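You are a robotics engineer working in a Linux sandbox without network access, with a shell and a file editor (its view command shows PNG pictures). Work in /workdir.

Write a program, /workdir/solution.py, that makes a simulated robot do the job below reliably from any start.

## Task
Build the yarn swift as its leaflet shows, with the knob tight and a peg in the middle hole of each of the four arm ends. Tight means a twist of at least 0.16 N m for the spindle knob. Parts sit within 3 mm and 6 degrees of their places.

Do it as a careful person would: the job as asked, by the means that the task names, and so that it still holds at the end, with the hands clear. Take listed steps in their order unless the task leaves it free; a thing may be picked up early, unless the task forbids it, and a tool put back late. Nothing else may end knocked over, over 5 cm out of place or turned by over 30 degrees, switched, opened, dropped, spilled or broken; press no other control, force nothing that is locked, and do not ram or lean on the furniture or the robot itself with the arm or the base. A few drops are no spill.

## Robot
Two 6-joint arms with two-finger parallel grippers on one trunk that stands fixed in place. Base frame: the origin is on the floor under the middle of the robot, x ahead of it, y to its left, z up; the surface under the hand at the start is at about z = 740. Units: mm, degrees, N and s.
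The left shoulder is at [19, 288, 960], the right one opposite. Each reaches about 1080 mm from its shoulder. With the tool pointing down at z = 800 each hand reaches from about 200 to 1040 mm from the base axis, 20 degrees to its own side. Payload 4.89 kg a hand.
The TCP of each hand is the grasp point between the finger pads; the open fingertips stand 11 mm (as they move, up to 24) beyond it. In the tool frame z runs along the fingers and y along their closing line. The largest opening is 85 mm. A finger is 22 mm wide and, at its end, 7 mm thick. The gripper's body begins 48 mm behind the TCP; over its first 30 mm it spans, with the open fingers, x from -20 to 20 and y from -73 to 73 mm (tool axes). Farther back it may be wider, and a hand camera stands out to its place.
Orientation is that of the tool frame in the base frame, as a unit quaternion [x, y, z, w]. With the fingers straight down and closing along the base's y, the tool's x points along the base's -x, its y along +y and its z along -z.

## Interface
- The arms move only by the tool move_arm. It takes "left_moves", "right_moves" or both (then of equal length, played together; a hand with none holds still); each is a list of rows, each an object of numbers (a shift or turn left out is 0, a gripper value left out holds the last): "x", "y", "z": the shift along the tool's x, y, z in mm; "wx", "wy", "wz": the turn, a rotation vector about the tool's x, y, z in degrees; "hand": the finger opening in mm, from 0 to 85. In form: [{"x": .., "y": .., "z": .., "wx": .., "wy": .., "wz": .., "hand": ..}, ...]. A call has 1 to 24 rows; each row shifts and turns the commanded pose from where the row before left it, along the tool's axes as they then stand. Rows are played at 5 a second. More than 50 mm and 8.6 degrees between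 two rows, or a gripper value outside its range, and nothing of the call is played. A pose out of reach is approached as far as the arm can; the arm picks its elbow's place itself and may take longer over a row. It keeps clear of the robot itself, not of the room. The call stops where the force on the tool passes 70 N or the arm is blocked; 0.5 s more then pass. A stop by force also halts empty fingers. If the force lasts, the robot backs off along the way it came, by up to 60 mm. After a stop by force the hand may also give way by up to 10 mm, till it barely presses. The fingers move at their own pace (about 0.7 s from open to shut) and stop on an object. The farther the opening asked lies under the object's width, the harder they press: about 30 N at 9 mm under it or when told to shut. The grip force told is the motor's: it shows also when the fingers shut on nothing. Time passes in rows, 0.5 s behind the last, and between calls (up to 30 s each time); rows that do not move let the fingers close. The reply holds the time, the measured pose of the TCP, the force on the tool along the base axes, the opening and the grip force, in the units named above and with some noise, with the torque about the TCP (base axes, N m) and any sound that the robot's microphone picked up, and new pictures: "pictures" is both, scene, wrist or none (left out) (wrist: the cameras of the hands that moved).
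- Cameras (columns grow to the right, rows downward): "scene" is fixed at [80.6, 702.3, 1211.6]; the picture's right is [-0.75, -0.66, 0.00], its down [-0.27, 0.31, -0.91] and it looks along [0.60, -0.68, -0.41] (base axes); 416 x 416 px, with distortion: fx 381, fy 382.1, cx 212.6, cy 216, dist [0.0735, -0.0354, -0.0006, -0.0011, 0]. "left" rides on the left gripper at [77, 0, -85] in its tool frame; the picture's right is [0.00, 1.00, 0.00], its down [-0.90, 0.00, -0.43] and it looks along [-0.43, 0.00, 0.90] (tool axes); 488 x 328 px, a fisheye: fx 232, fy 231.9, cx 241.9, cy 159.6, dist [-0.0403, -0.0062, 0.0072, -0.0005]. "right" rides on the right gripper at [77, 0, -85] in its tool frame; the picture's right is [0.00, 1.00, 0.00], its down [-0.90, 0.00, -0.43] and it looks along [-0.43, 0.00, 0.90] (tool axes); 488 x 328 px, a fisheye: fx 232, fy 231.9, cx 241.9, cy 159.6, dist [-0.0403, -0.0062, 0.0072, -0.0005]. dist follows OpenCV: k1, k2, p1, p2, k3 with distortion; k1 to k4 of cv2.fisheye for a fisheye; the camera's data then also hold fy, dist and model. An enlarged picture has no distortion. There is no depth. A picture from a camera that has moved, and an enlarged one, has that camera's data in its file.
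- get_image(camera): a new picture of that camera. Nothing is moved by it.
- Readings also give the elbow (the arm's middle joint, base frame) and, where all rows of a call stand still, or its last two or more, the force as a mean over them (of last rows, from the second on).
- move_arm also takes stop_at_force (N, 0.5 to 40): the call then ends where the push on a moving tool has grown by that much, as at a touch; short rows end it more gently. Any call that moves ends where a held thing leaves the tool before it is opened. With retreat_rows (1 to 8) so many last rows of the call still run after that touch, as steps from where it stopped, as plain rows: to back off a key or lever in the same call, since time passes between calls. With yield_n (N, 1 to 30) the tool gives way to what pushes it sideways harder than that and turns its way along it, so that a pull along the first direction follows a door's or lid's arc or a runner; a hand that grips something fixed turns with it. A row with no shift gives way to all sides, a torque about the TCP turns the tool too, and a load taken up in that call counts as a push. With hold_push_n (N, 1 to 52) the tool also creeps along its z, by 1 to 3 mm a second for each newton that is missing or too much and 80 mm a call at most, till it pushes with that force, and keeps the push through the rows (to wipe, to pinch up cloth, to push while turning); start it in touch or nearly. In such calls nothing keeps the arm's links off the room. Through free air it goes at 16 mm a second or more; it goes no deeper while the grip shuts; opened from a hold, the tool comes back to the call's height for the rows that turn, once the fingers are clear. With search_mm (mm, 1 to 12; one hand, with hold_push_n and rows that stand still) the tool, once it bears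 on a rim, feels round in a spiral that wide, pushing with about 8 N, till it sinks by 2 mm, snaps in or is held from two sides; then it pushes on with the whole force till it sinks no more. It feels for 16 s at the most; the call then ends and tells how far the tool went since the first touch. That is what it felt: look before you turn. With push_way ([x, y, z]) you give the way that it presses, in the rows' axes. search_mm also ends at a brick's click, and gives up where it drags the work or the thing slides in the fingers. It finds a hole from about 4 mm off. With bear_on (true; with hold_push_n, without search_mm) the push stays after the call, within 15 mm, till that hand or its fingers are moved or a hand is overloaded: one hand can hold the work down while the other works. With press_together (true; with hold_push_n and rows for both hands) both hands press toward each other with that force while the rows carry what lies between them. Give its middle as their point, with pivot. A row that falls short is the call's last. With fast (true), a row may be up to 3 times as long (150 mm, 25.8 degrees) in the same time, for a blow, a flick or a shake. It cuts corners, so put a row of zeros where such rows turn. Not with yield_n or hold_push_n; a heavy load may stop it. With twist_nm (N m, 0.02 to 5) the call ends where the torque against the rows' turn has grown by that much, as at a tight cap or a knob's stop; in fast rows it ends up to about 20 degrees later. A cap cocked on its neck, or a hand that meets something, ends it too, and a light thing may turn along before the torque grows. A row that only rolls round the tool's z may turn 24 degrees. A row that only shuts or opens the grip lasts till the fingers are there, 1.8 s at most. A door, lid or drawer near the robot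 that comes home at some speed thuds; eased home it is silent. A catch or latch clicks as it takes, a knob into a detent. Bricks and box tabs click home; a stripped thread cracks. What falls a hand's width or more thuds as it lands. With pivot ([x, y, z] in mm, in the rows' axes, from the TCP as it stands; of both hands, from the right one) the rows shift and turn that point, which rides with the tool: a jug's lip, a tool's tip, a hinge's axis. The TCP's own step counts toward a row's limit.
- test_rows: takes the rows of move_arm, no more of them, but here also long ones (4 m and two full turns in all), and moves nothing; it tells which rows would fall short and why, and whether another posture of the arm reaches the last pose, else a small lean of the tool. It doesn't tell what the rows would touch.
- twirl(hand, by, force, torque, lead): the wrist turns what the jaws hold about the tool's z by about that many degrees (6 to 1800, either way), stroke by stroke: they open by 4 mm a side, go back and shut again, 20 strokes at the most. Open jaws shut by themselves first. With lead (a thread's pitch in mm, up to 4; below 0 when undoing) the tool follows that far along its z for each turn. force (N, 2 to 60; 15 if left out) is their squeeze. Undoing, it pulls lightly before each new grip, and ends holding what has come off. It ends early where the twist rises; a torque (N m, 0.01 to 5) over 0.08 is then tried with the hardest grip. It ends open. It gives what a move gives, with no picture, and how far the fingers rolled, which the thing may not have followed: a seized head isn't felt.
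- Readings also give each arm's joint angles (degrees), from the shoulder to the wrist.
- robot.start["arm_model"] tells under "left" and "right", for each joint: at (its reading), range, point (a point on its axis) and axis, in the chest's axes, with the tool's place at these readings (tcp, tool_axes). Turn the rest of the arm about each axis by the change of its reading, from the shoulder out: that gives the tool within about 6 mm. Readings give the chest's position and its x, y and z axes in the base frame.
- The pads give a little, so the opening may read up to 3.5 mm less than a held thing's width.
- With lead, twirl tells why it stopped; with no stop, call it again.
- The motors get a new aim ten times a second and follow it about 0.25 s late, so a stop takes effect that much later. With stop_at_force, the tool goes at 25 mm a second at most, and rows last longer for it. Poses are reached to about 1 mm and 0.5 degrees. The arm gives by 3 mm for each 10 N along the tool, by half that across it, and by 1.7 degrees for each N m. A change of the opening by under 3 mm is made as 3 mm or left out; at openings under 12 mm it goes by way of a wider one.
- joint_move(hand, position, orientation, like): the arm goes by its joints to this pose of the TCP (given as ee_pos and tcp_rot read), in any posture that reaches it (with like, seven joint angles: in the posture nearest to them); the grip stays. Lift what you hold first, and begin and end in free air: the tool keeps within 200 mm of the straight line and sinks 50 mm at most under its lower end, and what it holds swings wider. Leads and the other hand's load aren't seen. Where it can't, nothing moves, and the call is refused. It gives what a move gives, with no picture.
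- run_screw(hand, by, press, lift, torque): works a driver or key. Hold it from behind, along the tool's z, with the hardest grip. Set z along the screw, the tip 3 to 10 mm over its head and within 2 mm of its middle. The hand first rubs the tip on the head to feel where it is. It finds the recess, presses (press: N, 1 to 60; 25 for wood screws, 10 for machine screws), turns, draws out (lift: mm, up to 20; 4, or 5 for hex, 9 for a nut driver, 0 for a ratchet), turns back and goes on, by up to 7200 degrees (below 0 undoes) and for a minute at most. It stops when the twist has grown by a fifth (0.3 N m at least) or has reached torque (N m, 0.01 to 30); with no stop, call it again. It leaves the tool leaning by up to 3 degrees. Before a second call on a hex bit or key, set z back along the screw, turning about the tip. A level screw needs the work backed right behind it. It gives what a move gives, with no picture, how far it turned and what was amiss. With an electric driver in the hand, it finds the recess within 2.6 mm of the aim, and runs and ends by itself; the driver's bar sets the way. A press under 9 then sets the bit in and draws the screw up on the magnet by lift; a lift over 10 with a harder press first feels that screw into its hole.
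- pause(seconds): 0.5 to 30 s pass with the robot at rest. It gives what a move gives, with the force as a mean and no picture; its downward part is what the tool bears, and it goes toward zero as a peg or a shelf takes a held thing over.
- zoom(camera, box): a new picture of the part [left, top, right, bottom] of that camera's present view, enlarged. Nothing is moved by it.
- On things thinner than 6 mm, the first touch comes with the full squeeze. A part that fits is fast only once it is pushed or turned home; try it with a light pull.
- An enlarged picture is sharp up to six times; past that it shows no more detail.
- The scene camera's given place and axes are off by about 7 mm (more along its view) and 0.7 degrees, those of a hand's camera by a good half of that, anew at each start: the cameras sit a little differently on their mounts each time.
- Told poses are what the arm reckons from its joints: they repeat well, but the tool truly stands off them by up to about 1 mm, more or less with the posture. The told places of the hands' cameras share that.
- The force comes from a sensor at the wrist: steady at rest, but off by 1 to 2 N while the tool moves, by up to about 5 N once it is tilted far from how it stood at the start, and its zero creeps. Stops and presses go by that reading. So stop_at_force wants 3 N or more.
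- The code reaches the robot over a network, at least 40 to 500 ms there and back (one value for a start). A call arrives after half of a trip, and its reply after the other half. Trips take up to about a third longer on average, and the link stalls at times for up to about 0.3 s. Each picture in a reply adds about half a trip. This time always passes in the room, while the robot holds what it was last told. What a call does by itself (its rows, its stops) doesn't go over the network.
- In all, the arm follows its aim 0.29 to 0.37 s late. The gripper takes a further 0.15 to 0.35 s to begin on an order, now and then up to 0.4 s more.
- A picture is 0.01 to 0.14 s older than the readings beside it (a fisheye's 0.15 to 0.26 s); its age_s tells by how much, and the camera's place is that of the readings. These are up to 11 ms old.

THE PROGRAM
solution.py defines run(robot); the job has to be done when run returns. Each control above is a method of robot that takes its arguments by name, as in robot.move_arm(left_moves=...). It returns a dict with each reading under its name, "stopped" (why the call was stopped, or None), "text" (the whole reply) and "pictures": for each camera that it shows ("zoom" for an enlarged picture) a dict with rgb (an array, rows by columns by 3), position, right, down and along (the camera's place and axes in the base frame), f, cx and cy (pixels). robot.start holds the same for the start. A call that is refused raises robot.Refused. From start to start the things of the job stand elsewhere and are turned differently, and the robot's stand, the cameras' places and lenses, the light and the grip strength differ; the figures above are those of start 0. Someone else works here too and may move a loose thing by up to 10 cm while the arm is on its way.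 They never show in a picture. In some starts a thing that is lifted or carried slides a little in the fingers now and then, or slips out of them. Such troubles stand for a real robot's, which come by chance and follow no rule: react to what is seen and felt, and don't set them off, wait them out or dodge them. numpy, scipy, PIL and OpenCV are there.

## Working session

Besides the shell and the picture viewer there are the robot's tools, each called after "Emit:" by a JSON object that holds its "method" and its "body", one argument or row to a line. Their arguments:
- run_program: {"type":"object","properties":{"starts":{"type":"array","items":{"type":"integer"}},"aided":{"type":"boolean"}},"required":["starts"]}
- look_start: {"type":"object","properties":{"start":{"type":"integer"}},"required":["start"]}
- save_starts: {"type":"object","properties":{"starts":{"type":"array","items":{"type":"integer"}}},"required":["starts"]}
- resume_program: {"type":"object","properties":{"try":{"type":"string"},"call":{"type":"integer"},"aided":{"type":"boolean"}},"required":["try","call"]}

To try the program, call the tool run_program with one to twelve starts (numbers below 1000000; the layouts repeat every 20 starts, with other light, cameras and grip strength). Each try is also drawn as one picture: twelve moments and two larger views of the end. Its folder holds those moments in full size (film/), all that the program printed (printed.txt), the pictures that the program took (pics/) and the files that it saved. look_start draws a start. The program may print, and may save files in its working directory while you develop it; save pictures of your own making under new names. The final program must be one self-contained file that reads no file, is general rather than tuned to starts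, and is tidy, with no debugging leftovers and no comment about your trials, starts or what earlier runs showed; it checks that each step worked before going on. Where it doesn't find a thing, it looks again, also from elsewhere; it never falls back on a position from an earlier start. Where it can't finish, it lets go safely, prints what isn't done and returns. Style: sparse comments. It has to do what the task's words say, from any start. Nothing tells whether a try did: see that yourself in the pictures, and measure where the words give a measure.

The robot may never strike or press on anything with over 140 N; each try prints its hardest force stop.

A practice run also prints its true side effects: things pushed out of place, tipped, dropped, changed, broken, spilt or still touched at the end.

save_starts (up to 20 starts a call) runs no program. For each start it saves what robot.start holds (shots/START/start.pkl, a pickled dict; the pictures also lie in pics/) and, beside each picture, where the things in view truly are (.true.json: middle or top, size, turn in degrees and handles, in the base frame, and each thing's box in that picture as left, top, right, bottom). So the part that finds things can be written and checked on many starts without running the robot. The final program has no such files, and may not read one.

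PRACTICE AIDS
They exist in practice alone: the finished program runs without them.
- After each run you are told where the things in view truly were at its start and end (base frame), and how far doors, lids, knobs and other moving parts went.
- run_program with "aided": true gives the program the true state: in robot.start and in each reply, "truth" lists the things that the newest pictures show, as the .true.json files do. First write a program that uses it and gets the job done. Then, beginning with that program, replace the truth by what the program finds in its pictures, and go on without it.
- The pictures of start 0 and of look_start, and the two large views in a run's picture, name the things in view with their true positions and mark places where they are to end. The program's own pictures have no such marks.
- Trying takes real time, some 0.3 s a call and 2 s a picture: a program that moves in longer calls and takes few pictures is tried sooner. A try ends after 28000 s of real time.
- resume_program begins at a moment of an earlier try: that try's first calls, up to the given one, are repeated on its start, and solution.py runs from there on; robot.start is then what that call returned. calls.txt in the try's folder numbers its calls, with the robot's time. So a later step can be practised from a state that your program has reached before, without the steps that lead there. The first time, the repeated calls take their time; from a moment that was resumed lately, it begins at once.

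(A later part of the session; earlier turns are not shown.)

```bash
cd /workdir && ls && wc -l src/*.py && cat src/g_job.py
```

```text
__pycache__
dev
layouts.txt
m.png
m_left.png
m_right.png
m_scene.png
pics
runs
shots
solution.py
src
start0
   87 src/a_base.py
  153 src/b_hand.py
  184 src/c_shapes.py
   99 src/d_fit.py
   67 src/e_find.py
  507 src/f_bench.py
  350 src/g_job.py
 1447 total


# ---------------------------------------------------------------- the job

TIGHT = 0.22  # N m
SAG = 12.0  # how far an arm's middle hole sinks as the arms tip on the spindle


class Job(Planner):
    def wanted(self):
        """What should be in sight on the mat."""
        away = self.built + [hand.held.kind for hand in self.hands if hand.held]
        return ['swift'] * bool(self.built) + [kind for kind in ORDER if kind not in away] + ['peg']

    # ------------------------------------------------------------ handling

    def descend(self, hand, goal, kind):
        if not hand.move(goal, settle=2, stop_at_force=4):
            raise Trouble(f'the hand touched something on its way down to the {kind}')

    def close_on(self, hand, kind):
        hand.grip(max(WIDTHS[kind] - 12, 0))
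        note('gripped', kind, hand.side, hand.width, hand.force)  #dev
        if abs(hand.width + 1 - WIDTHS[kind]) > 4:
            raise Trouble(f'the fingers did not close on the {kind}')

    def pick(self, way):
        hand, thing, others = way.hand, way.thing, self.things(but=way.thing)
        self.give_way_to(hand)
        self.travel(hand, shift(z=HOVER) @ thing.pose @ way.grip, WIDTHS[thing.kind] + 14)
        for height, play in ((35, 8), (0, 3)):
            thing = self.inspect(thing, self.close_ups(hand, thing), thing.play(play), others)
            self.descend(hand, shift(z=height) @ thing.pose @ way.grip, thing.kind)
        self.close_on(hand, thing.kind)
        self.take_off(way.thing)
        hand.held = thing.at(inv(hand.pose) @ thing.pose)
        on_spindle = self.built and norm((thing.pose - self.base)[:2, 3]) < 8
        hand.rise(MAT_Z + TIP + 14 - thing.place[2] if on_spindle else LIFT, step=12)

    def release(self, hand, kind):
        hand.held = None
        hand.grip(WIDTHS[kind] + 14)
        hand.rise(HOVER - 10, step=25, settle=2)

    def put(self, hand, goal):
        """Lays the held part on the mat, or stands a peg in its stand."""
        self.travel(hand, shift(z=LIFT) @ goal @ inv(hand.held.pose))
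        self.measure_load(hand)
        tool = goal @ inv(hand.held.pose)
        if hand.held.kind == 'peg':
            hand.arrive(shift(z=TENON + 5) @ tool)
            self.lower(hand, goal[2, 3])
        elif hand.move(shift(z=8) @ tool, stop_at_force=4):
            hand.move(shift(z=-5) @ tool, step=2, stop_at_force=3)
        load = hand.load
        note('put', load.kind, say(inv(goal) @ load.pose), hand.force)  #dev
        if load.place[2] > goal[2, 3] + 6:
            raise Trouble(f'something is in the way of the {load.kind}')
        self.release(hand, load.kind)
        load = load.at(level(*load.place[:2], goal[2, 3], yaw_of(load.pose)))
        self.loose.append(self.inspect(load, self.close_ups(hand, load), load.play(6), self.things()))

    def lower(self, hand, height):
        """Slides the held part down to this height, feeling for the hole or the notch where it catches."""
        for attempt in range(5):
            hand.rise(height - 3 - hand.load.place[2], step=2, stop_at_force=3)
            short = hand.load.place[2] - height
            note('lower', hand.held.kind, short, hand.force, bool(hand.stopped))  #dev
            if short < 3.5 or attempt == 4:
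                return short < 3.5
            push = {'hold_push_n': 3, 'push_way': (-hand.aim[2, :3]).tolist()}
            if short < 12 and (hand.held.kind, attempt % 2) in (('cross foot', 0), ('cross foot', 1), ('dark arm', 1)):
                hand.follow([turn(Z, angle, hand.load.place) @ hand.aim for angle in (1, 2, 1, 0, -1, -2, -1, 0)], **push)
            else:
                hand.follow([hand.aim] * 2, search_mm=2 + attempt // 2, **push)
            note('felt', hand.load.place[2] - height, hand.force)  #dev

    def stack(self, hand, goal):
        """Sets the held part on the spindle."""
        kind = hand.held.kind
        facing, above = inv(self.seat(kind)) @ goal, TIP - SEATS[kind][2, 3]
        for _ in range(3):
            self.locate(self.look_twice(hand, shift(z=above + 14) @ goal @ inv(hand.held.pose), self.top()))
            seen = self.measure_load(hand)
            goal = self.seat(kind) @ facing
            tool = goal @ inv(hand.held.pose)
            if not seen or clearance(gripper(WIDTHS[kind] + 14).surface, [tool], self.swift())[0] < 1.5:
                raise Trouble(f'the {kind} has slid too far in the fingers')
            hand.arrive(shift(z=above + 5) @ tool)
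            down = self.lower(hand, goal[2, 3] + (6 if kind == 'knob' else 0))
            if hand.load.place[2] < MAT_Z + TIP - 6:
                # the feet may have been dragged along
                self.base = shift(*(hand.load.pose - goal)[:2, 3]) @ self.base
                note('dragged', (hand.load.pose - goal)[:2, 3])  #dev
            if down:
                break
            hand.rise(MAT_Z + TIP + 14 - hand.load.place[2], step=10, settle=2)
        else:
            raise Trouble(f'the {kind} would not go on the spindle')
        self.release(hand, kind)
        self.find_on_spindle(hand, kind)
        if kind not in self.built:
            raise Trouble(f'the {kind} is not seated')

    # ------------------------------------------------------------ feet, collar and arms

    def get_ready(self):
        if self.mat is None:
            self.find_mat()
        if raw := [hand for hand in self.hands if not hand.calibrated]:
            self.survey(['stand', 'pale arm'])
        for hand in raw:
            self.calibrate(hand)
        self.survey(['stand', *self.wanted()])

    def build(self):
        if not self.built:
            self.base = self.choose_site()
        while len(self.built) < len(ORDER):
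            way = self.next_move()
            if way is None:
                raise Trouble(f'no way to bring the {ORDER[len(self.built)]} to its place')
            self.pick(way)
            if norm((way.goal - self.base)[:2, 3]) > 1:
                self.put(way.hand, way.goal)
            elif self.built:
                self.stack(way.hand, way.goal)
            else:
                self.put(way.hand, way.goal)
                self.base = self.loose.pop().pose
                self.built.append(way.thing.kind)

    # ------------------------------------------------------------ the knob

    def take_knob(self, hand):
        """Grips the knob with the wrist wound back; tells the twist that the sensor shows without load."""
        tools = np.array([level(*self.base[:2, 3], MAT_Z + 96, yaw) @ DOWN for yaw in range(0, 360, 2)])
        tool = tools[np.argmin(np.abs(hand.posture(tools)[1] - hand.sign * (ROLL - 3)))]
        if norm((hand.pose - tool)[:3, 3]) > 15:
            self.travel(hand, shift(z=40) @ tool, 46)
            self.descend(hand, tool, 'knob')
        else:
            hand.grip(42)
            hand.roll(hand.sign * (hand.posture(hand.aim)[1] - hand.posture(tool)[1]), 23)
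            hand.move(shift(3, 3, 3) @ tool, tool)
        zero = hand.twist
        self.close_on(hand, 'knob')
        return zero

    def stroke(self, hand):
        """Turns the knob step by step, by nearly a turn or till it is tight; tells the twist on it."""
        zero = self.take_knob(hand)
        hand.rise(-1.2)
        twist = firm = 0
        while twist < TIGHT and firm < 12 and hand.sign * hand.posture(hand.aim)[1] > 18 - ROLL:
            firm = firm + 1 if twist > 0.07 else 0
            if firm in (5, 7, 9):
                # the feet turn along on the mat unless they are pressed down
                hand.rise(-1.5)
            hand.roll(4 if firm else 18, 9)
            twist = hand.twist - zero
            note('  twist', twist, hand.force) if twist > 0.07 else None  #dev
        note('stroke', twist, hand.force, hand.width)  #dev
        return twist

    def tighten(self):
        """Runs the knob on, slides the swift by it to where the arms can turn, and makes it tight."""
        hand = min(self.hands, key=lambda hand: hand.posture(self.base @ shift(z=130) @ DOWN)[0] + norm((hand.pose - self.base)[:3, 3]) / 4)
        self.give_way_to(hand)
        self.travel(hand, level(*self.base[:2, 3], MAT_Z + 165) @ DOWN, 46)
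        self.locate(self.close_ups(hand, self.top()))
        for count in range(11):
            twist = self.stroke(hand)
            if count == 1 or (count == 0 and twist >= TIGHT):
                self.slide(hand)
            if twist >= TIGHT:
                break
        self.release(hand, 'knob')
        views = self.close_ups(hand, self.top())
        self.locate(views, 14)
        knob = Thing('knob', self.seat('knob'))
        if twist < TIGHT or self.inspect(knob, views, (0.7, 0.7, 12, 0, 0, 0), [self.top()]).place[2] > knob.place[2] + 3:
            raise Trouble('the knob did not get tight')

    def slide(self, hand):
        way = (self.turning_site(hand) - self.base[:3, 3]) * [1, 1, 0]
        if norm(way) > 8:
            self.base = shift(*way) @ self.base
            if not hand.move(shift(*way) @ hand.aim, stop_at_force=12):
                raise Trouble('the swift caught on something')

    # ------------------------------------------------------------ the pegs

    def turn_arms(self, spin):
        """Turns the arms to this angle on the feet, holding one of them near the hub."""
        def arc(end, angle):
            tool = self.hole(end) @ shift(-85, 0, 10) @ DOWN
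            return [turn(Z, a, self.base[:3, 3]) @ tool for a in np.linspace(0, angle, int(abs(angle) / 7) + 2)]

        def strain(hand, end, angle):
            stretch, roll = hand.posture(shift(z=HOVER) @ arc(end, angle))
            return max(np.abs(np.unwrap(roll, period=360)).max() - ROLL, stretch.max() - REACH) + abs(angle) / 10

        angle = wrap(spin - self.spin)
        hand, end, angle = min(product(self.hands, range(4), (angle, angle - 360 * np.sign(angle))), key=lambda way: strain(*way))
        self.give_way_to(hand)
        self.travel(hand, shift(z=HOVER) @ arc(end, angle)[0], 44)
        self.locate(self.close_ups(hand, self.top()), 8)
        poses = arc(end, angle + wrap(spin - self.spin - angle))
        self.descend(hand, poses[0], 'arm')
        self.close_on(hand, 'pale arm')
        self.spin = spin
        if not hand.follow(poses[1:] + poses[-1:], stop_at_force=12):
            raise Trouble('the arms do not turn freely')
        self.release(hand, 'pale arm')
        self.locate(self.close_ups(hand, self.top()), 8)

    def find_hole(self, hand, end, hover):
        """Goes over a middle hole and measures its mouth; the arms may hang to one side."""
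        arm = Thing('dark arm' if end % 2 else 'pale arm', self.hole(end) @ shift(-145, 0, -16))
        views = self.look_twice(hand, hover, arm, 145)
        tip = 3.5 if self.filled else 1
        found = self.inspect(arm, views, (4, 4, 0.5, tip, tip, 5), [t for t in self.things() if t.kind != arm.kind])
        self.follow_arm(arm, found)
        return found.pose @ shift(145, 0, 16)

    def press_peg(self, hand, mouth):
        """Pushes the held peg in and tells how deep it went. The arm tips under the least push, so the peg leans along."""
        hand.rise(MAT_Z + 41 - hand.load.place[2], step=1.5, stop_at_force=3)
        note('peg touch', apply(inv(mouth), hand.load.place), MAT_Z + 64 - hand.load.place[2], hand.force, bool(hand.stopped))  #dev
        hand.move(turn(mouth[:3, 1], 5.5, hand.load.place + 2 * Z) @ hand.aim, step=2)
        for force in (14, 22, 28):
            hand.move(shift(*-(12 + force) * hand.load.pose[:3, 2]) @ hand.aim, step=1.5, stop_at_force=force)
            depth = MAT_Z + 64 - SAG - hand.load.place[2] - 0.35 * hand.force[2]
            note('peg push', force, depth, apply(inv(mouth), hand.load.place), hand.force, bool(hand.stopped))  #dev
            if depth > TENON - 1.5 or (depth < 5 and force > 14):
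                break
        return depth

    def set_peg(self, hand, end, goal):
        facing = inv(self.hole(end)) @ goal
        for _ in range(4):
            mouth = self.find_hole(hand, end, shift(z=TENON + 20) @ self.hole(end) @ facing @ inv(hand.held.pose))
            if not self.measure_load(hand):
                raise Trouble('the peg has slid too far in the fingers')
            hold = inv(hand.held.pose)
            tool = level(*mouth[:3, 3], yaw_of(hand.load.pose)) @ hold
            hand.arrive(shift(z=5) @ tool)
            depth = self.press_peg(hand, mouth)
            hand.move(shift(z=MAT_Z + 64 - TENON - mouth[2, 3]) @ tool, step=2, settle=2)
            note('peg level', hand.force)  #dev
            self.measure_load(hand)
            if depth - max((hold @ hand.held.pose)[2, 3], 0) > TENON - 2.5:
                break
            hand.rise(TENON + 20, step=5, settle=3)
        else:
            raise Trouble('a peg would not go into its hole')
        self.release(hand, 'peg')
        if not self.sees(hand, self.peg_in(end), self.things(), 3):
            raise Trouble('a peg did not stay in its hole')
        self.filled.append(end)

    def set_pegs(self):
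        """Pegs are pushed in with the arms over the feet, or the swift would tip."""
        while self.empty():
            fallen = [thing for thing in self.loose if thing.fallen]
            if fallen and (way := self.way_aside(fallen[0])):
                self.pick(way)
                self.put(way.hand, way.goal)
            elif abs(wrap(self.spin, 90)) < 10 and (ways := self.peg_ways(self.spin)):
                end = min(ways, key=lambda end: ways[end].cost)
                self.pick(ways[end])
                self.set_peg(ways[end].hand, end, ways[end].goal)
            else:
                spin = max((0, 180, 90, -90), key=lambda spin: len(self.peg_ways(spin)) - spin % 180 / 200 - abs(wrap(spin - self.spin)) / 900)
                if abs(wrap(spin - self.spin)) < 10 or not self.peg_ways(spin):
                    raise Trouble('no way to bring a peg to an empty hole')
                self.turn_arms(spin)
        if abs(wrap(self.spin, 180)) > 3:
            self.turn_arms(self.spin - wrap(self.spin, 180))

    # ------------------------------------------------------------ mishaps

    def lay_aside(self, hand):
        kind = hand.held.kind
        for spot in self.spare_spots(hand.load):
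            goals = alike(kind, spot)
            tools = goals @ inv(hand.held.pose)
            stretch, roll = hand.posture(shift(z=HOVER) @ tools)
            good = (stretch < REACH + 5) & (np.abs(roll) < ROLL) & (clearance(gripper(WIDTHS[kind] + 14).surface, tools, self.things()) > 2)
            if good.any():
                self.give_way_to(hand)
                return self.put(hand, goals[np.where(good, stretch + np.abs(roll), np.inf).argmin()])
        raise Trouble(f'no free place for the {kind}')

    def set_down(self, hand):
        """The last resort: lowers the held part till it touches something, and lets go."""
        hand.rise(MAT_Z - 5 - hand.load.surface[:, 2].min(), stop_at_force=3)
        self.release(hand, hand.held.kind)

    def back_off(self, hand):
        if hand.pose[2, 3] < MAT_Z + 200:
            if not hand.held:
                hand.grip(min(max(hand.width + 10, 22), 85))
            hand.rise(MAT_Z + 205 - hand.pose[2, 3], step=15)

    def recover(self):
        """After a mishap: hands up, a new look at everything, and a held part laid aside."""
        for hand in self.hands:
            self.back_off(hand)
        site = self.base
        if site is not None:
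            self.survey(self.wanted())
        for hand in self.hands:
            if hand.held:
                self.lay_aside(hand)
        if len(self.built) == 1 and np.abs(apply(self.base, 130 * ring(2)) - apply(site, 130 * ring(2))).max() > 15:
            self.loose.append(Thing(self.built.pop(), self.base))

    def leave(self, hand):
        for step in (self.back_off, self.lay_aside, self.set_down, self.rest):
            with suppress(Trouble, self.robot.Refused):
                if self.mat is not None and (hand.held or step not in (self.lay_aside, self.set_down)):
                    step(hand)

    def work(self, steps):
        """Does the steps, starting anew after each mishap. Tells what is left."""
        mishaps = Counter()
        while steps and sum(mishaps.values()) < 20 and self.variety < 4:
            try:
                if mishaps:
                    self.recover()
                while steps:
                    steps[0]()
                    steps.pop(0)
                    self.variety = 0
            except (Trouble, self.robot.Refused) as trouble:
                print('Mishap:', trouble)
                note('TROUBLE', trouble)  #dev
                self.variety = mishaps[str(trouble), len(self.filled)]
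                mishaps[str(trouble), len(self.filled)] += 1
        for hand in sorted(self.hands, key=lambda hand: not hand.held):
            self.leave(hand)
        return steps


def run(robot):
    job = Job(robot)
    left = job.work([job.get_ready, job.build, job.tighten, job.set_pegs])
    print('Not done: ' + ', '.join(step.__name__ for step in left) if left else 'The swift is built.')
```

```bash
cd /workdir && cat src/f_bench.py
```

```text
# ---------------------------------------------------------------- ways to handle the parts

HOVER, LIFT = 80, 34
Way = namedtuple('Way', 'cost hand thing grip goal')


@cache
def grips(kind, fallen=False):
    """Tool poses to take a part at, in its own frame, and a cost for each."""
    height = {'spindle foot': 39, 'collar': 19, 'knob': 18, 'peg': 73}.get(kind)
    if fallen:
        ways = [(height - 3, 0, 0, lean, 32.5 - WIDTHS[kind] / 2, 0) for lean in (-55, -45, -35, 35, 45, 55)]
    elif height:
        yaws, leans = [0] if kind in ROUND else range(0, 180, 15), [0] if kind == 'peg' else (0, -22, 22)
        ways = [(height, yaw, 0, lean, 12, abs(lean) / 8) for lean in leans for yaw in yaws]
    else:
        # bars are taken beside their hole
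        ways = [(16 + abs(lean) / 8, 0, 24 + 0.4 * WIDTHS[kind] + more, lean, 12, more / 10 + abs(lean) / 8)
                for more, lean in ((0, 0), (18, 0), (0, -20), (20, 20))]
    poses = [level(0, 0, z, yaw) @ DOWN @ shift(-beside) @ turn(Y, lean) @ shift(z=-depth) for z, yaw, beside, lean, depth, _ in ways]
    return np.array(poses), np.array(ways)[:, -1]


def alike(kind, pose):
    """The poses that are the same for this part."""
    return [pose @ turn(Z, yaw) for yaw in range(0, 360, 15 if Thing(kind, pose).upright else 180)]


def on_side(kind):
    """A round part lying along x, about its middle."""
    return shift(z=WIDTHS[kind] / 2) @ turn(Y, 90) @ shift(z=-SHAPES[kind].high[2] / 2)


def dropped(guess):
    """How a part that was dropped may lie at this place: on its side, or with an end propped up."""
    kind, pose = guess.kind, guess.pose
    if kind in ROUND:
        return [guess.at(pose @ turn(Z, yaw) @ on_side(kind)) for yaw in range(0, 360, 180 if kind == 'peg' else 20)]
    return [guess.at(pose @ shift(z=12) @ turn(Y, lean)) for lean in (-4, 4)]


def footprint(kind):
    x, y, _ = SHAPES[kind].high
    if kind in ROUND:
        return ring(12) * x + 8 * Z
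    return lattice(np.linspace(-x, x, int(x / 7)), (-y, y)).reshape(-1, 3) + 8 * Z


def room(kind, poses, stage):
    """For a part lying at these poses in the swift's frame: its gap, and its hand's, to the swift's first parts."""
    zones = [rod(62, -99, 99)]
    for earlier in ORDER[:stage]:
        x, y, _ = np.abs(apply(SEATS[earlier], SHAPES[earlier].high))
        zones.append(block(-x, x, -y, y, -99, 99))
    built = [Thing('zone', shift(), Shape(zones))]
    fingers = apply(grips(kind)[0][0], lattice(np.linspace(-20, 20, 3), np.linspace(-66, 66, 7)).reshape(-1, 3))
    for_hand = [clearance(apply(turn(Z, yaw), fingers), poses, built) for yaw in (range(0, 180, 30) if kind in ROUND else (0, 180))]
    return np.minimum(clearance(footprint(kind), poses, built), np.max(for_hand, 0))


# ---------------------------------------------------------------- what lies where

class Bench:
    """Keeps track of the things, and moves the hands between them."""

    def __init__(self, robot):
        self.robot = robot
        self.hands = [Hand(robot, 'left'), Hand(robot, 'right')]
        self.mat = self.base = None
        self.loose, self.built, self.filled = [], [], []
        self.spin = 0.0

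    def hole(self, end):
        """The mouth of the middle hole in one of the arm ends 0 to 3; the even ones are the pale arm's."""
        return self.base @ turn(Z, self.spin + 90 * end) @ shift(145, 0, 64)

    def stand_places(self):
        return [self.part('stand').pose @ shift(x, y, 16 - TENON) for x, y in product((-30, 30), repeat=2)]

    def seat(self, kind):
        return self.base @ turn(Z, self.spin if 'arm' in kind else 0) @ SEATS[kind]

    def peg_in(self, end):
        return Thing('peg', self.hole(end) @ shift(z=-TENON))

    def empty(self):
        return [end for end in range(4) if end not in self.filled]

    def swift(self):
        return [Thing(kind, self.seat(kind)) for kind in self.built] + [self.peg_in(end) for end in self.filled]

    def part(self, kind):
        return next((thing for thing in self.loose if thing.kind == kind), None)

    def take_off(self, part):
        self.loose = [thing for thing in self.loose if thing.kind != part.kind or norm(thing.place - part.place) > 25]

    def things(self, but=None):
        rest = copy(self)
        if but:
            rest.take_off(but)
        return rest.loose + self.swift() + [Thing('behind', self.mat)]

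    def fixtures(self):
        return [thing for thing in self.things() if thing.kind not in SEATS]

    def nearest(self, place):
        return min(self.hands, key=lambda hand: norm(hand.pose[:3, 3] - place))

    def routes(self, start, goal):
        """Lists of stops between two poses, the most direct first."""
        yield [start, goal]
        low, high = sorted((start[2, 3], goal[2, 3]))
        for height in [*np.arange(high, 1120, 15), *np.arange(high - 30, low, -30)]:
            up, over = (shift(z=height - T[2, 3]) @ T for T in (start, goal))
            way = over[:3, 3] - up[:3, 3]
            for bend in ([], [shift(*way) @ up], [shift(*-way) @ over]):
                yield [start] * int(height < start[2, 3]) + [up, *bend, over] + [goal] * int(height < goal[2, 3])

    def route(self, hand, goal, opening=None):
        """A low way to a pose that is clear of everything: its margin, and its stops or None."""
        points = gripper(round(max(hand.width, opening or 0))).surface
        points = np.r_[points, hand.held.surface] if hand.held else points
        best, route = 3, None
        for stops in self.routes(hand.aim, goal):
            poses = stops[:1] + [T for a, b in zip(stops, stops[1:]) for T in hand.line(a, b, 12)]
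            merit = min(12, REACH + 17 - hand.posture(poses)[0].max())
            if merit > best + 0.5 and (merit := min(merit, clearance(points, poses, self.things()).min())) > best + 0.5:
                best, route = merit, stops
            if best > 11.5:
                break
        return best, route

    def travel(self, hand, goal, opening=None):
        if opening and opening < hand.width - 8:
            hand.grip(opening)
        margin, route = self.route(hand, goal, opening)
        if route is None:
            raise Trouble(f'no clear way for the {hand.side} hand')
        note('travel', hand.side, margin, route[0][2, 3], len(route)) if margin < 11.5 else None  #dev
        stops = [b for a, b in zip([hand.aim, *route], route) if not np.allclose(a, b) and not np.allclose(b, goal)]
        hand.move(*stops, goal, opening=opening, settle=2)

    def rest(self, hand):
        goal = self.mat @ level(-150, 430 * hand.sign, 270) @ DOWN
        if norm((hand.pose - goal)[:3, 3]) > 30:
            self.travel(hand, goal)

    def give_way_to(self, hand):
        self.rest(self.hands[1 - self.hands.index(hand)])


class Lookout(Bench):
    """Finds and measures the things."""

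    def find_mat(self):
        views = [View(picture) for picture in self.robot.start['pictures'].values()]
        for spread in (200, 320, None):
            found = next(candidates('mat', views, shift(680, 0, MAT_Z), (450, 800), np.arange(-15, 16, 1.5), 6), None)
            note('mat', found and (say(found[0].pose), found[1]))  #dev
            if found and found[1] > 0.28:
                self.mat = found[0].pose
                return
            if spread is None:
                raise Trouble('the mat with the parts was not found')
            for hand in self.hands:
                hand.move(level(620, spread * hand.sign, 1100) @ DOWN, settle=2)
            views = [hand.look() for hand in self.hands]

    def survey(self, wanted):
        """Finds the wanted things anew, and looks from other places for what is missing."""
        missing = list(wanted)
        self.loose = [thing for thing in self.loose if thing.kind not in wanted]
        for x, y, z, yaw in ((-40, 210, 300, 0), (40, 170, 260, 0), (-50, 300, 230, -25), (-20, 150, 280, 40)):
            for hand in self.hands:
                self.travel(hand, self.mat @ level(x, y * hand.sign, z, yaw * hand.sign) @ DOWN, None if hand.held else 85)
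            views = [hand.look() for hand in self.hands]
            if 'stand' in missing:
                found = next(candidates('mat', views, self.mat, (230, 470), np.arange(-2, 2.1, 0.5)), None)
                self.mat = found[0].pose if found else self.mat
            missing = [kind for kind in missing if not self.find(kind, views)]
            if not missing:
                return
        raise Trouble('not found: ' + ', '.join(missing))

    def find(self, kind, views):
        if kind == 'swift':
            return self.find_swift(views)
        if kind == 'peg':
            return self.find_pegs(views)
        if self.built and [kind] == ORDER[len(self.built):][:1] and self.find_on_spindle(self.nearest(self.base[:3, 3]), kind):
            return True
        thing = self.spot(kind, views, self.things())
        self.loose += [thing] * bool(thing)
        return bool(thing)

    def spot(self, kind, views, others, height=0):
        """Searches the mat for a thing, and confirms it in an enlarged picture."""
        guesses = []
        taken = [thing for thing in others if height == 0 and thing.place[2] < MAT_Z + 5]
        found = candidates(kind, views, self.mat @ shift(z=height), (225, 465), np.arange(0, 180, 3))
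        free = ((guess, score) for guess, score in islice(found, 40) if all(t.gap(guess.place + 5 * Z) > 8 for t in taken))
        for guess, score in islice(free, 6 if kind in ROUND else 3):
            eye = min(views, key=lambda view: norm(view.eye - guess.place))
            thing, share = fit(guess, [eye], (10, 10, 0, 0, 0, 3), others)
            guesses.append((score + share * (1 if kind in ROUND else 0.3), guess, thing, self.hands[views.index(eye)]))
        for _, guess, thing, hand in sorted(guesses, key=lambda guess: -guess[0])[:3]:
            view = hand.zoom(dropped(guess)[0].surface if kind == 'peg' else thing.surface)
            thing, share = fit(thing, [view], thing.play(4, 0 if hand.calibrated else 9), others)
            if share < 0.8 and kind in WIDTHS and hand.calibrated and height == 0:
                awry, better = best_of(fit(t, [view], t.play(12), others) for t in dropped(guess))
                note('awry', kind, say(awry.pose), better, off(awry))  #dev
                if better > max(share + 0.1, 0.6):
                    thing, share = awry, better
            note('spot', kind, hand.side, say(thing.pose), share, off(thing))  #dev
            if share > 0.55 and ('foot' not in kind or self.sees(hand, Thing('spindle', thing.pose), others) == (kind == 'spindle foot')):
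                return thing
        return None

    def sees(self, hand, thing, others, tip=0):
        """Whether a slender thing stands at about this pose."""
        share = fit(thing, [hand.zoom(thing.surface)], (2 + tip, 2 + tip, 2 * tip, tip, tip, 0), others)[1]
        note('sees', thing.kind, share)  #dev
        return share > 0.42

    def find_on_spindle(self, hand, kind):
        """Looks for the next part on the spindle. Seated, it counts as built; caught higher up, as loose."""
        seat, others = self.seat(kind), self.things()
        guesses = [Thing(kind, shift(z=height) @ seat) for height in (4, max(60 - SEATS[kind][2, 3], 8))]
        views = self.close_ups(hand, guesses[0])
        found, share = best_of(fit(t, views, (1.5, 1.5, 9, 1.5, 1.5, 0 if t.upright else 4), others) for t in guesses)
        note('on spindle', kind, say(inv(seat) @ found.pose), share, off(found))  #dev
        if share < 0.5:
            return False
        if found.place[2] < seat[2, 3] + (12 if kind == 'knob' else 4):
            self.built.append(kind)
        else:
            self.loose.append(found)
        return True

    def find_pegs(self, views):
        """Pegs stand in their stand or in the arms, unless one has fallen."""
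        def missing():
            return 4 - sum(thing.kind == 'peg' for thing in self.things() + [hand.held for hand in self.hands if hand.held])

        if not self.part('stand'):
            return False
        self.loose = [thing for thing in self.loose if thing.kind != 'peg']
        hand = self.nearest(self.part('stand').place)
        for pose in sorted(self.stand_places(), key=lambda T: norm((T - hand.pose @ hand.camera)[:3, 3])):
            if missing() and self.sees(hand, Thing('peg', pose), self.things()):
                self.loose.append(Thing('peg', pose))
        for end in self.empty() if 'knob' in self.built else ():
            if missing() and self.sees(self.nearest(self.hole(end)[:3, 3]), self.peg_in(end), self.things(), 3):
                self.filled.append(end)
        while missing() and (peg := self.spot('peg', views, self.things())):
            self.loose.append(peg)
        return not missing()

    def find_swift(self, views):
        feet, arms = self.feet(), self.arms()
        others = self.loose + [Thing('behind', self.mat)]
        found = top = self.spot((arms or feet).kind, views, others, 48 if arms else 0)
        if not top:
            return False
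        if arms:
            view = self.nearest(top.place).zoom(apply(shift(*top.place), ring(8) * 130 - 40 * Z))
            tries = [feet.at(level(*top.place[:2], MAT_Z, yaw)) for yaw in range(0, 90, 6)]
            found, share = best_of(fit(thing, [view], (2, 2, 0, 0, 0, 4), [top, *others]) for thing in tries)
            note('feet', say(found.pose), share, off(found))  #dev
            if share < 0.35:
                return False
        before = yaw_of(self.base)
        self.base = level(*top.place[:2], MAT_Z, before + wrap(yaw_of(found.pose) - before, 90 if feet.kind == 'feet' else 180))
        if arms:
            self.spin = wrap(self.spin + wrap(yaw_of(top.pose) - yaw_of(self.arms().pose), 90 if top.kind == 'arms' else 180))
        return True

    def feet(self):
        return Thing('feet' if 'cross foot' in self.built else 'spindle foot', self.base)

    def arms(self):
        if 'dark arm' in self.built:
            return Thing('arms', self.seat('dark arm'))
        return Thing('pale arm', self.seat('pale arm')) if 'pale arm' in self.built else None

    def close_ups(self, hand, thing, middle=0):
        """An enlarged picture of a thing, and of a long one's middle as well."""
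        points, out = thing.surface, norm(thing.shape.surface[:, :2] - [middle, 0])
        return [hand.zoom(points[out < radius]) for radius in ((140,) if thing.kind in ROUND else (140, 36))]

    def look_twice(self, hand, goal, thing, middle=0):
        """Goes to a pose by way of one beside it, where the load hides less, with close-ups from both."""
        sides = [goal @ shift(y=y) for y in (-45, 45)]
        beside = max(sides, key=lambda T: self.route(hand, T)[0] - norm((T - hand.aim)[:3, 3]) / 200)
        views = []
        for stop in (beside, goal):
            self.travel(hand, stop)
            views += self.close_ups(hand, thing, middle)
        return views

    def inspect(self, thing, views, spread, others, least=0.5):
        """Measures a thing where it is expected."""
        found, share = fit(thing, views, spread, others)
        note('see', thing.kind, say(inv(thing.pose) @ found.pose), share, off(found))  #dev
        if share < least:
            raise Trouble(f'the {thing.kind} is not where it should be')
        return found

    def top(self):
        return self.arms() or self.feet()

    def locate(self, views, play=4):
        """Measures where the swift stands and how its arms are turned."""
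        if arms := self.arms():
            tip = 3 if self.filled else 1
            found = self.inspect(arms, views, (5, 5, 1, tip, tip, play), [t for t in self.things() if 'arm' not in t.kind])
            self.follow_arm(arms, found)
        spread = (0.3, 0.3, 1, 0, 0, play) if arms else (6, 6, 0.5, 0, 0, play)
        found = self.inspect(self.feet(), views, spread, [t for t in self.things() if 'foot' not in t.kind], 0.3 if arms else 0.5)
        self.spin = wrap(self.spin - wrap(yaw_of(found.pose) - yaw_of(self.base))) if arms else 0.0
        self.base = level(*found.place[:2], MAT_Z, yaw_of(found.pose))

    def follow_arm(self, expected, found):
        self.spin = wrap(self.spin + wrap(yaw_of(found.pose) - yaw_of(expected.pose)))
        self.base = shift(*(found.place - expected.place)[:2]) @ self.base

    def measure_load(self, hand):
        """Measures how the held part sits between the fingers. Mostly it can only have sunk or swung."""
        load = hand.load
        views = self.close_ups(hand, load)
        for view in views:
            view.blinds = view.blinds[:1]
        pads = level(*apply(hand.pose, 12 * Z), np.degrees(np.arctan2(hand.pose[0, 1], -hand.pose[1, 1])))
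        found, share = fit(load, views, (0, 0.7, 14 if load.kind == 'peg' else 5, 0.7, 5, 0.7), [], pads)
        note('load', load.kind, say(inv(load.pose) @ found.pose), share, off(found))  #dev
        if share < 0.65:
            again, better = fit(load, views, (10, 1, 15, 1, 20, 3), [], pads)
            note('load again', say(inv(load.pose) @ again.pose), better, off(again))  #dev
            if better > share + 0.12:
                found, share = again, better
        if share > 0.4:
            hand.held = found.at(inv(hand.pose) @ found.pose)
        return share > 0.4

    def calibrate(self, hand):
        arm = self.part('pale arm')
        arm = arm.at(level(*arm.place[:2], MAT_Z, yaw_of(arm.pose)))
        end = np.sign(arm.pose[1, 0]) * hand.sign
        holes = np.array([(end * x, 0, 16) for x in ARM_HOLES[-3:]], float)
        self.give_way_to(hand)
        views = []
        for yaw, back in ((-90, (70, 40, 162)), (0, (70, -40, 162)), (90, (70, 40, 162)),
                          (90, (30, 0, 75)), (0, (30, 0, 75)), (-90, (30, 0, 75))):
            self.travel(hand, level(*apply(arm.pose, holes[1]), yaw) @ DOWN @ shift(*-np.array(back)))
            views.append(hand.zoom(apply(arm.pose, holes), 20))
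        mount = calibrate_mount(views, arm, holes)
        if mount is None:
            raise Trouble(f'the {hand.side} camera could not be calibrated')
        hand.mount, hand.calibrated = mount, True


class Planner(Lookout):
    """Chooses places, hands and grips."""

    def __init__(self, robot):
        super().__init__(robot)
        self.random, self.variety = np.random.default_rng(0), 0

    def choose(self, thing, goals, others, hands=None):
        """The cheapest way to move a part to one of the goals, or None. After setbacks other ways get a chance."""
        starts, (poses, costs) = alike(thing.kind, thing.pose), grips(thing.kind, thing.fallen)
        ends, count = np.array([*starts, *goals])[:, None] @ poses, len(starts)
        fingers = gripper(WIDTHS[thing.kind] + 14).surface
        gaps = clearance(fingers, ends, others)
        lowest = (ends[..., 2, :3] @ fingers.T).min(-1) + ends[..., 2, 3]
        ways = []
        for hand in hands or self.hands:
            stretch, roll = hand.posture(shift(z=HOVER) @ ends)
            cost = np.maximum(12 - gaps, 0) / 4 + np.maximum(stretch - 750, 0) / 40 + (roll / 150)**2
            cost += self.random.random(cost.shape) * self.variety
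            cost[(gaps < 2.5) | (lowest < MAT_Z + 1) | (stretch > REACH) | (np.abs(roll) > ROLL)] = np.inf
            cost = costs + (cost + stretch / 800)[:count, None] + cost[count:] + np.abs(roll[:count, None] - roll[count:]) / 300
            start, goal, grip = np.unravel_index(cost.argmin(), cost.shape)
            if cost.min() < np.inf:
                ways.append(Way(cost.min(), hand, thing.at(starts[start]), poses[grip], goals[goal]))
        return min(ways, key=lambda way: way.cost, default=None)

    def spare_spots(self, thing):
        """Free places, the best first, where a part is out of the way and can be fetched again."""
        kind, others = thing.kind, self.things(but=thing)
        if kind == 'peg':
            yield from (T for T in self.stand_places() if all(norm(other.place - T[:3, 3]) > 15 for other in others))
            return
        yaws = [0] if kind in ROUND else range(0, 180, 15)
        places = lattice(np.linspace(-156, 156, 53), np.linspace(-390, 390, 53)).reshape(-1, 3)
        poses = np.tile([turn(Z, yaw) for yaw in yaws], (len(places), 1, 1))
        poses[:, :3, 3] = places.repeat(len(yaws), 0)
        extent = np.abs(poses[:, :2, 3]) + np.abs(poses[:, :2, :2]) @ SHAPES[kind].high[:2]
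        poses = self.mat @ poses[(extent < ((155, 395) if kind in ROUND else (173, 442))).all(1)]
        gaps = clearance(footprint(kind), poses, others)
        poses, gaps = poses[gaps > 7], gaps[gaps > 7]
        if kind in ORDER[1:]:
            gaps = np.minimum(gaps, room(kind, inv(self.base) @ poses, ORDER.index(kind)))
        stretch = np.min([hand.posture(poses @ shift(z=110) @ DOWN)[0] for hand in self.hands], 0)
        cost = norm(poses[:, :3, 3] - thing.place) / 150 + np.maximum(24 - gaps, 0) / 4 + np.maximum(stretch - 700, 0) / 30
        for i in [i for i in np.argsort(cost) if gaps[i] > 7][:60:4]:
            if self.choose(thing.at(poses[i]), alike(kind, self.seat(kind)), self.fixtures()):
                yield poses[i]

    def way_aside(self, thing):
        for spot in self.spare_spots(thing):
            if not np.allclose(np.abs(inv(spot) @ thing.pose)[:2], np.eye(4)[:2], atol=[0.1, 0.1, 0.5, 12]):
                if way := self.choose(thing, alike(thing.kind, spot), self.things(but=thing)):
                    return way
        return None

    def next_move(self):
        """The way to move the next part of the leaflet, or else one that has to make way or to be stood up."""
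        thing, *later = (self.part(kind) for kind in ORDER[len(self.built):])
        for other in later:
            if other.fallen or room(other.kind, [inv(self.base) @ other.pose], len(self.built) + 1)[0] < 5:
                return self.way_aside(other)
        goals, others = alike(thing.kind, self.seat(thing.kind)), self.things(but=thing)
        if not thing.fallen and (way := self.choose(thing, goals, others)):
            return way
        for other in later:
            if not thing.fallen and self.choose(thing, goals, [t for t in others if t is not other]):
                return self.way_aside(other)
        return self.way_aside(thing)

    def rehearse(self, site, limit):
        """What it would cost to build the swift at this site."""
        trial = copy(self)
        trial.base, trial.built = site, []
        total = 0
        while len(trial.built) < len(ORDER) and total < limit:
            way = trial.next_move()
            if way is None:
                return np.inf
            total += way.cost + 2
            trial.take_off(way.thing)
            if norm((way.goal - site)[:2, 3]) < 1:
                trial.built.append(way.thing.kind)
            else:
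                trial.loose.append(way.thing.at(way.goal))
        return total

    def choose_site(self):
        """Where to set the spindle foot down: clear of the fixtures, within reach, and few parts have to make way."""
        places = lattice(np.arange(-30, 91, 5), np.arange(-150, 251, 10)).reshape(-1, 3)
        sites = self.mat @ np.array([shift(*place) for place in places])[:, None] @ [turn(Z, a) for a in range(0, 180, 5)]
        sites = sites.reshape(-1, 4, 4)
        feet = np.abs(apply(inv(self.mat), sites[:, None, :3, 3] + 130 * ring(4) @ sites[:, :3, :3].transpose(0, 2, 1)))
        arms = np.concatenate([apply(SEATS[kind], footprint(kind)) for kind in ('pale arm', 'dark arm')])
        gaps = clearance(arms, sites, self.fixtures())
        good = (gaps > 12) & (feet[..., 0].max(1) < 160)
        sites, cost = sites[good], np.maximum(25 - gaps[good], 0) / 15
        for stage, kind in enumerate(ORDER):
            if stage:
                gaps = room(kind, inv(sites) @ self.part(kind).pose, stage)
                cost += np.where(gaps < 8, 5, np.maximum(25 - gaps, 0) / 12)
            stretch = np.min([np.maximum(hand.posture(sites @ shift(z=120) @ DOWN)[0],
                                         hand.posture(shift(*self.part(kind).place + 90 * Z) @ DOWN)[0] - 25)
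                              for hand in self.hands], 0)
            cost += np.maximum(stretch - 740, 0) / 50
        best, site = 50 + 20 * self.variety, None
        for attempt in range(30):
            i = cost.argmin()
            total = self.rehearse(sites[i], best - cost[i]) + cost[i]
            if total < best:
                best, site = total, sites[i]
            if site is not None and attempt >= 5:
                break
            cost[np.abs(sites - sites[i])[:, :2].reshape(-1, 8) @ [100, 0, 0, 1, 100, 0, 0, 1] < 45] = np.inf
        if site is None:
            raise Trouble('no room for the swift on the mat')
        note('site', say(inv(self.mat) @ site), best)  #dev
        return site

    def turning_site(self, hand):
        """The nearest place where the arms turn all round, and where this hand and the pegs' hand reach."""
        hubs = apply(self.mat, lattice(np.arange(-30, 60, 5), np.arange(-200, 201, 5)).reshape(-1, 3))
        poses = np.array([shift(*hub) for hub in hubs])
        gaps = clearance(ring(120) * 201 + 45 * Z, poses, self.fixtures())
        other = min(self.hands, key=lambda hand: hand.posture(self.part('stand').pose @ DOWN)[0])
        arc = [turn(Z, angle * -other.sign) @ shift(145, 0, 155) @ DOWN for angle in range(135, 300, 20)]
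        stretch = np.maximum(other.posture(poses[:, None] @ arc)[0].max(1), hand.posture(poses @ shift(z=130) @ DOWN)[0])
        cost = np.maximum(28 - gaps, 0) / 8 + np.maximum(stretch - 720, 0) / 30 + norm(hubs - self.base[:3, 3]) / 200
        cost[(gaps < 12) | (stretch > REACH)] = np.inf
        if cost.min() == np.inf:
            raise Trouble('no room for the arms to turn')
        note('turning site', apply(inv(self.mat), hubs[cost.argmin()]), gaps[cost.argmin()], stretch[cost.argmin()])  #dev
        return hubs[cost.argmin()]

    def peg_ways(self, spin):
        """For each empty arm end, with the arms turned so, the best way to bring a peg there."""
        trial = copy(self)
        trial.spin, ways = spin, {}
        for end in self.empty():
            goals = [trial.hole(end) @ level(0, 0, -TENON, yaw) for yaw in (0, 180)]
            found = [trial.choose(peg, goals, trial.things(but=peg)) for peg in self.loose if peg.kind == 'peg' and peg.upright]
            if any(found):
                ways[end] = min(filter(None, found), key=lambda way: way.cost)
        return ways
```

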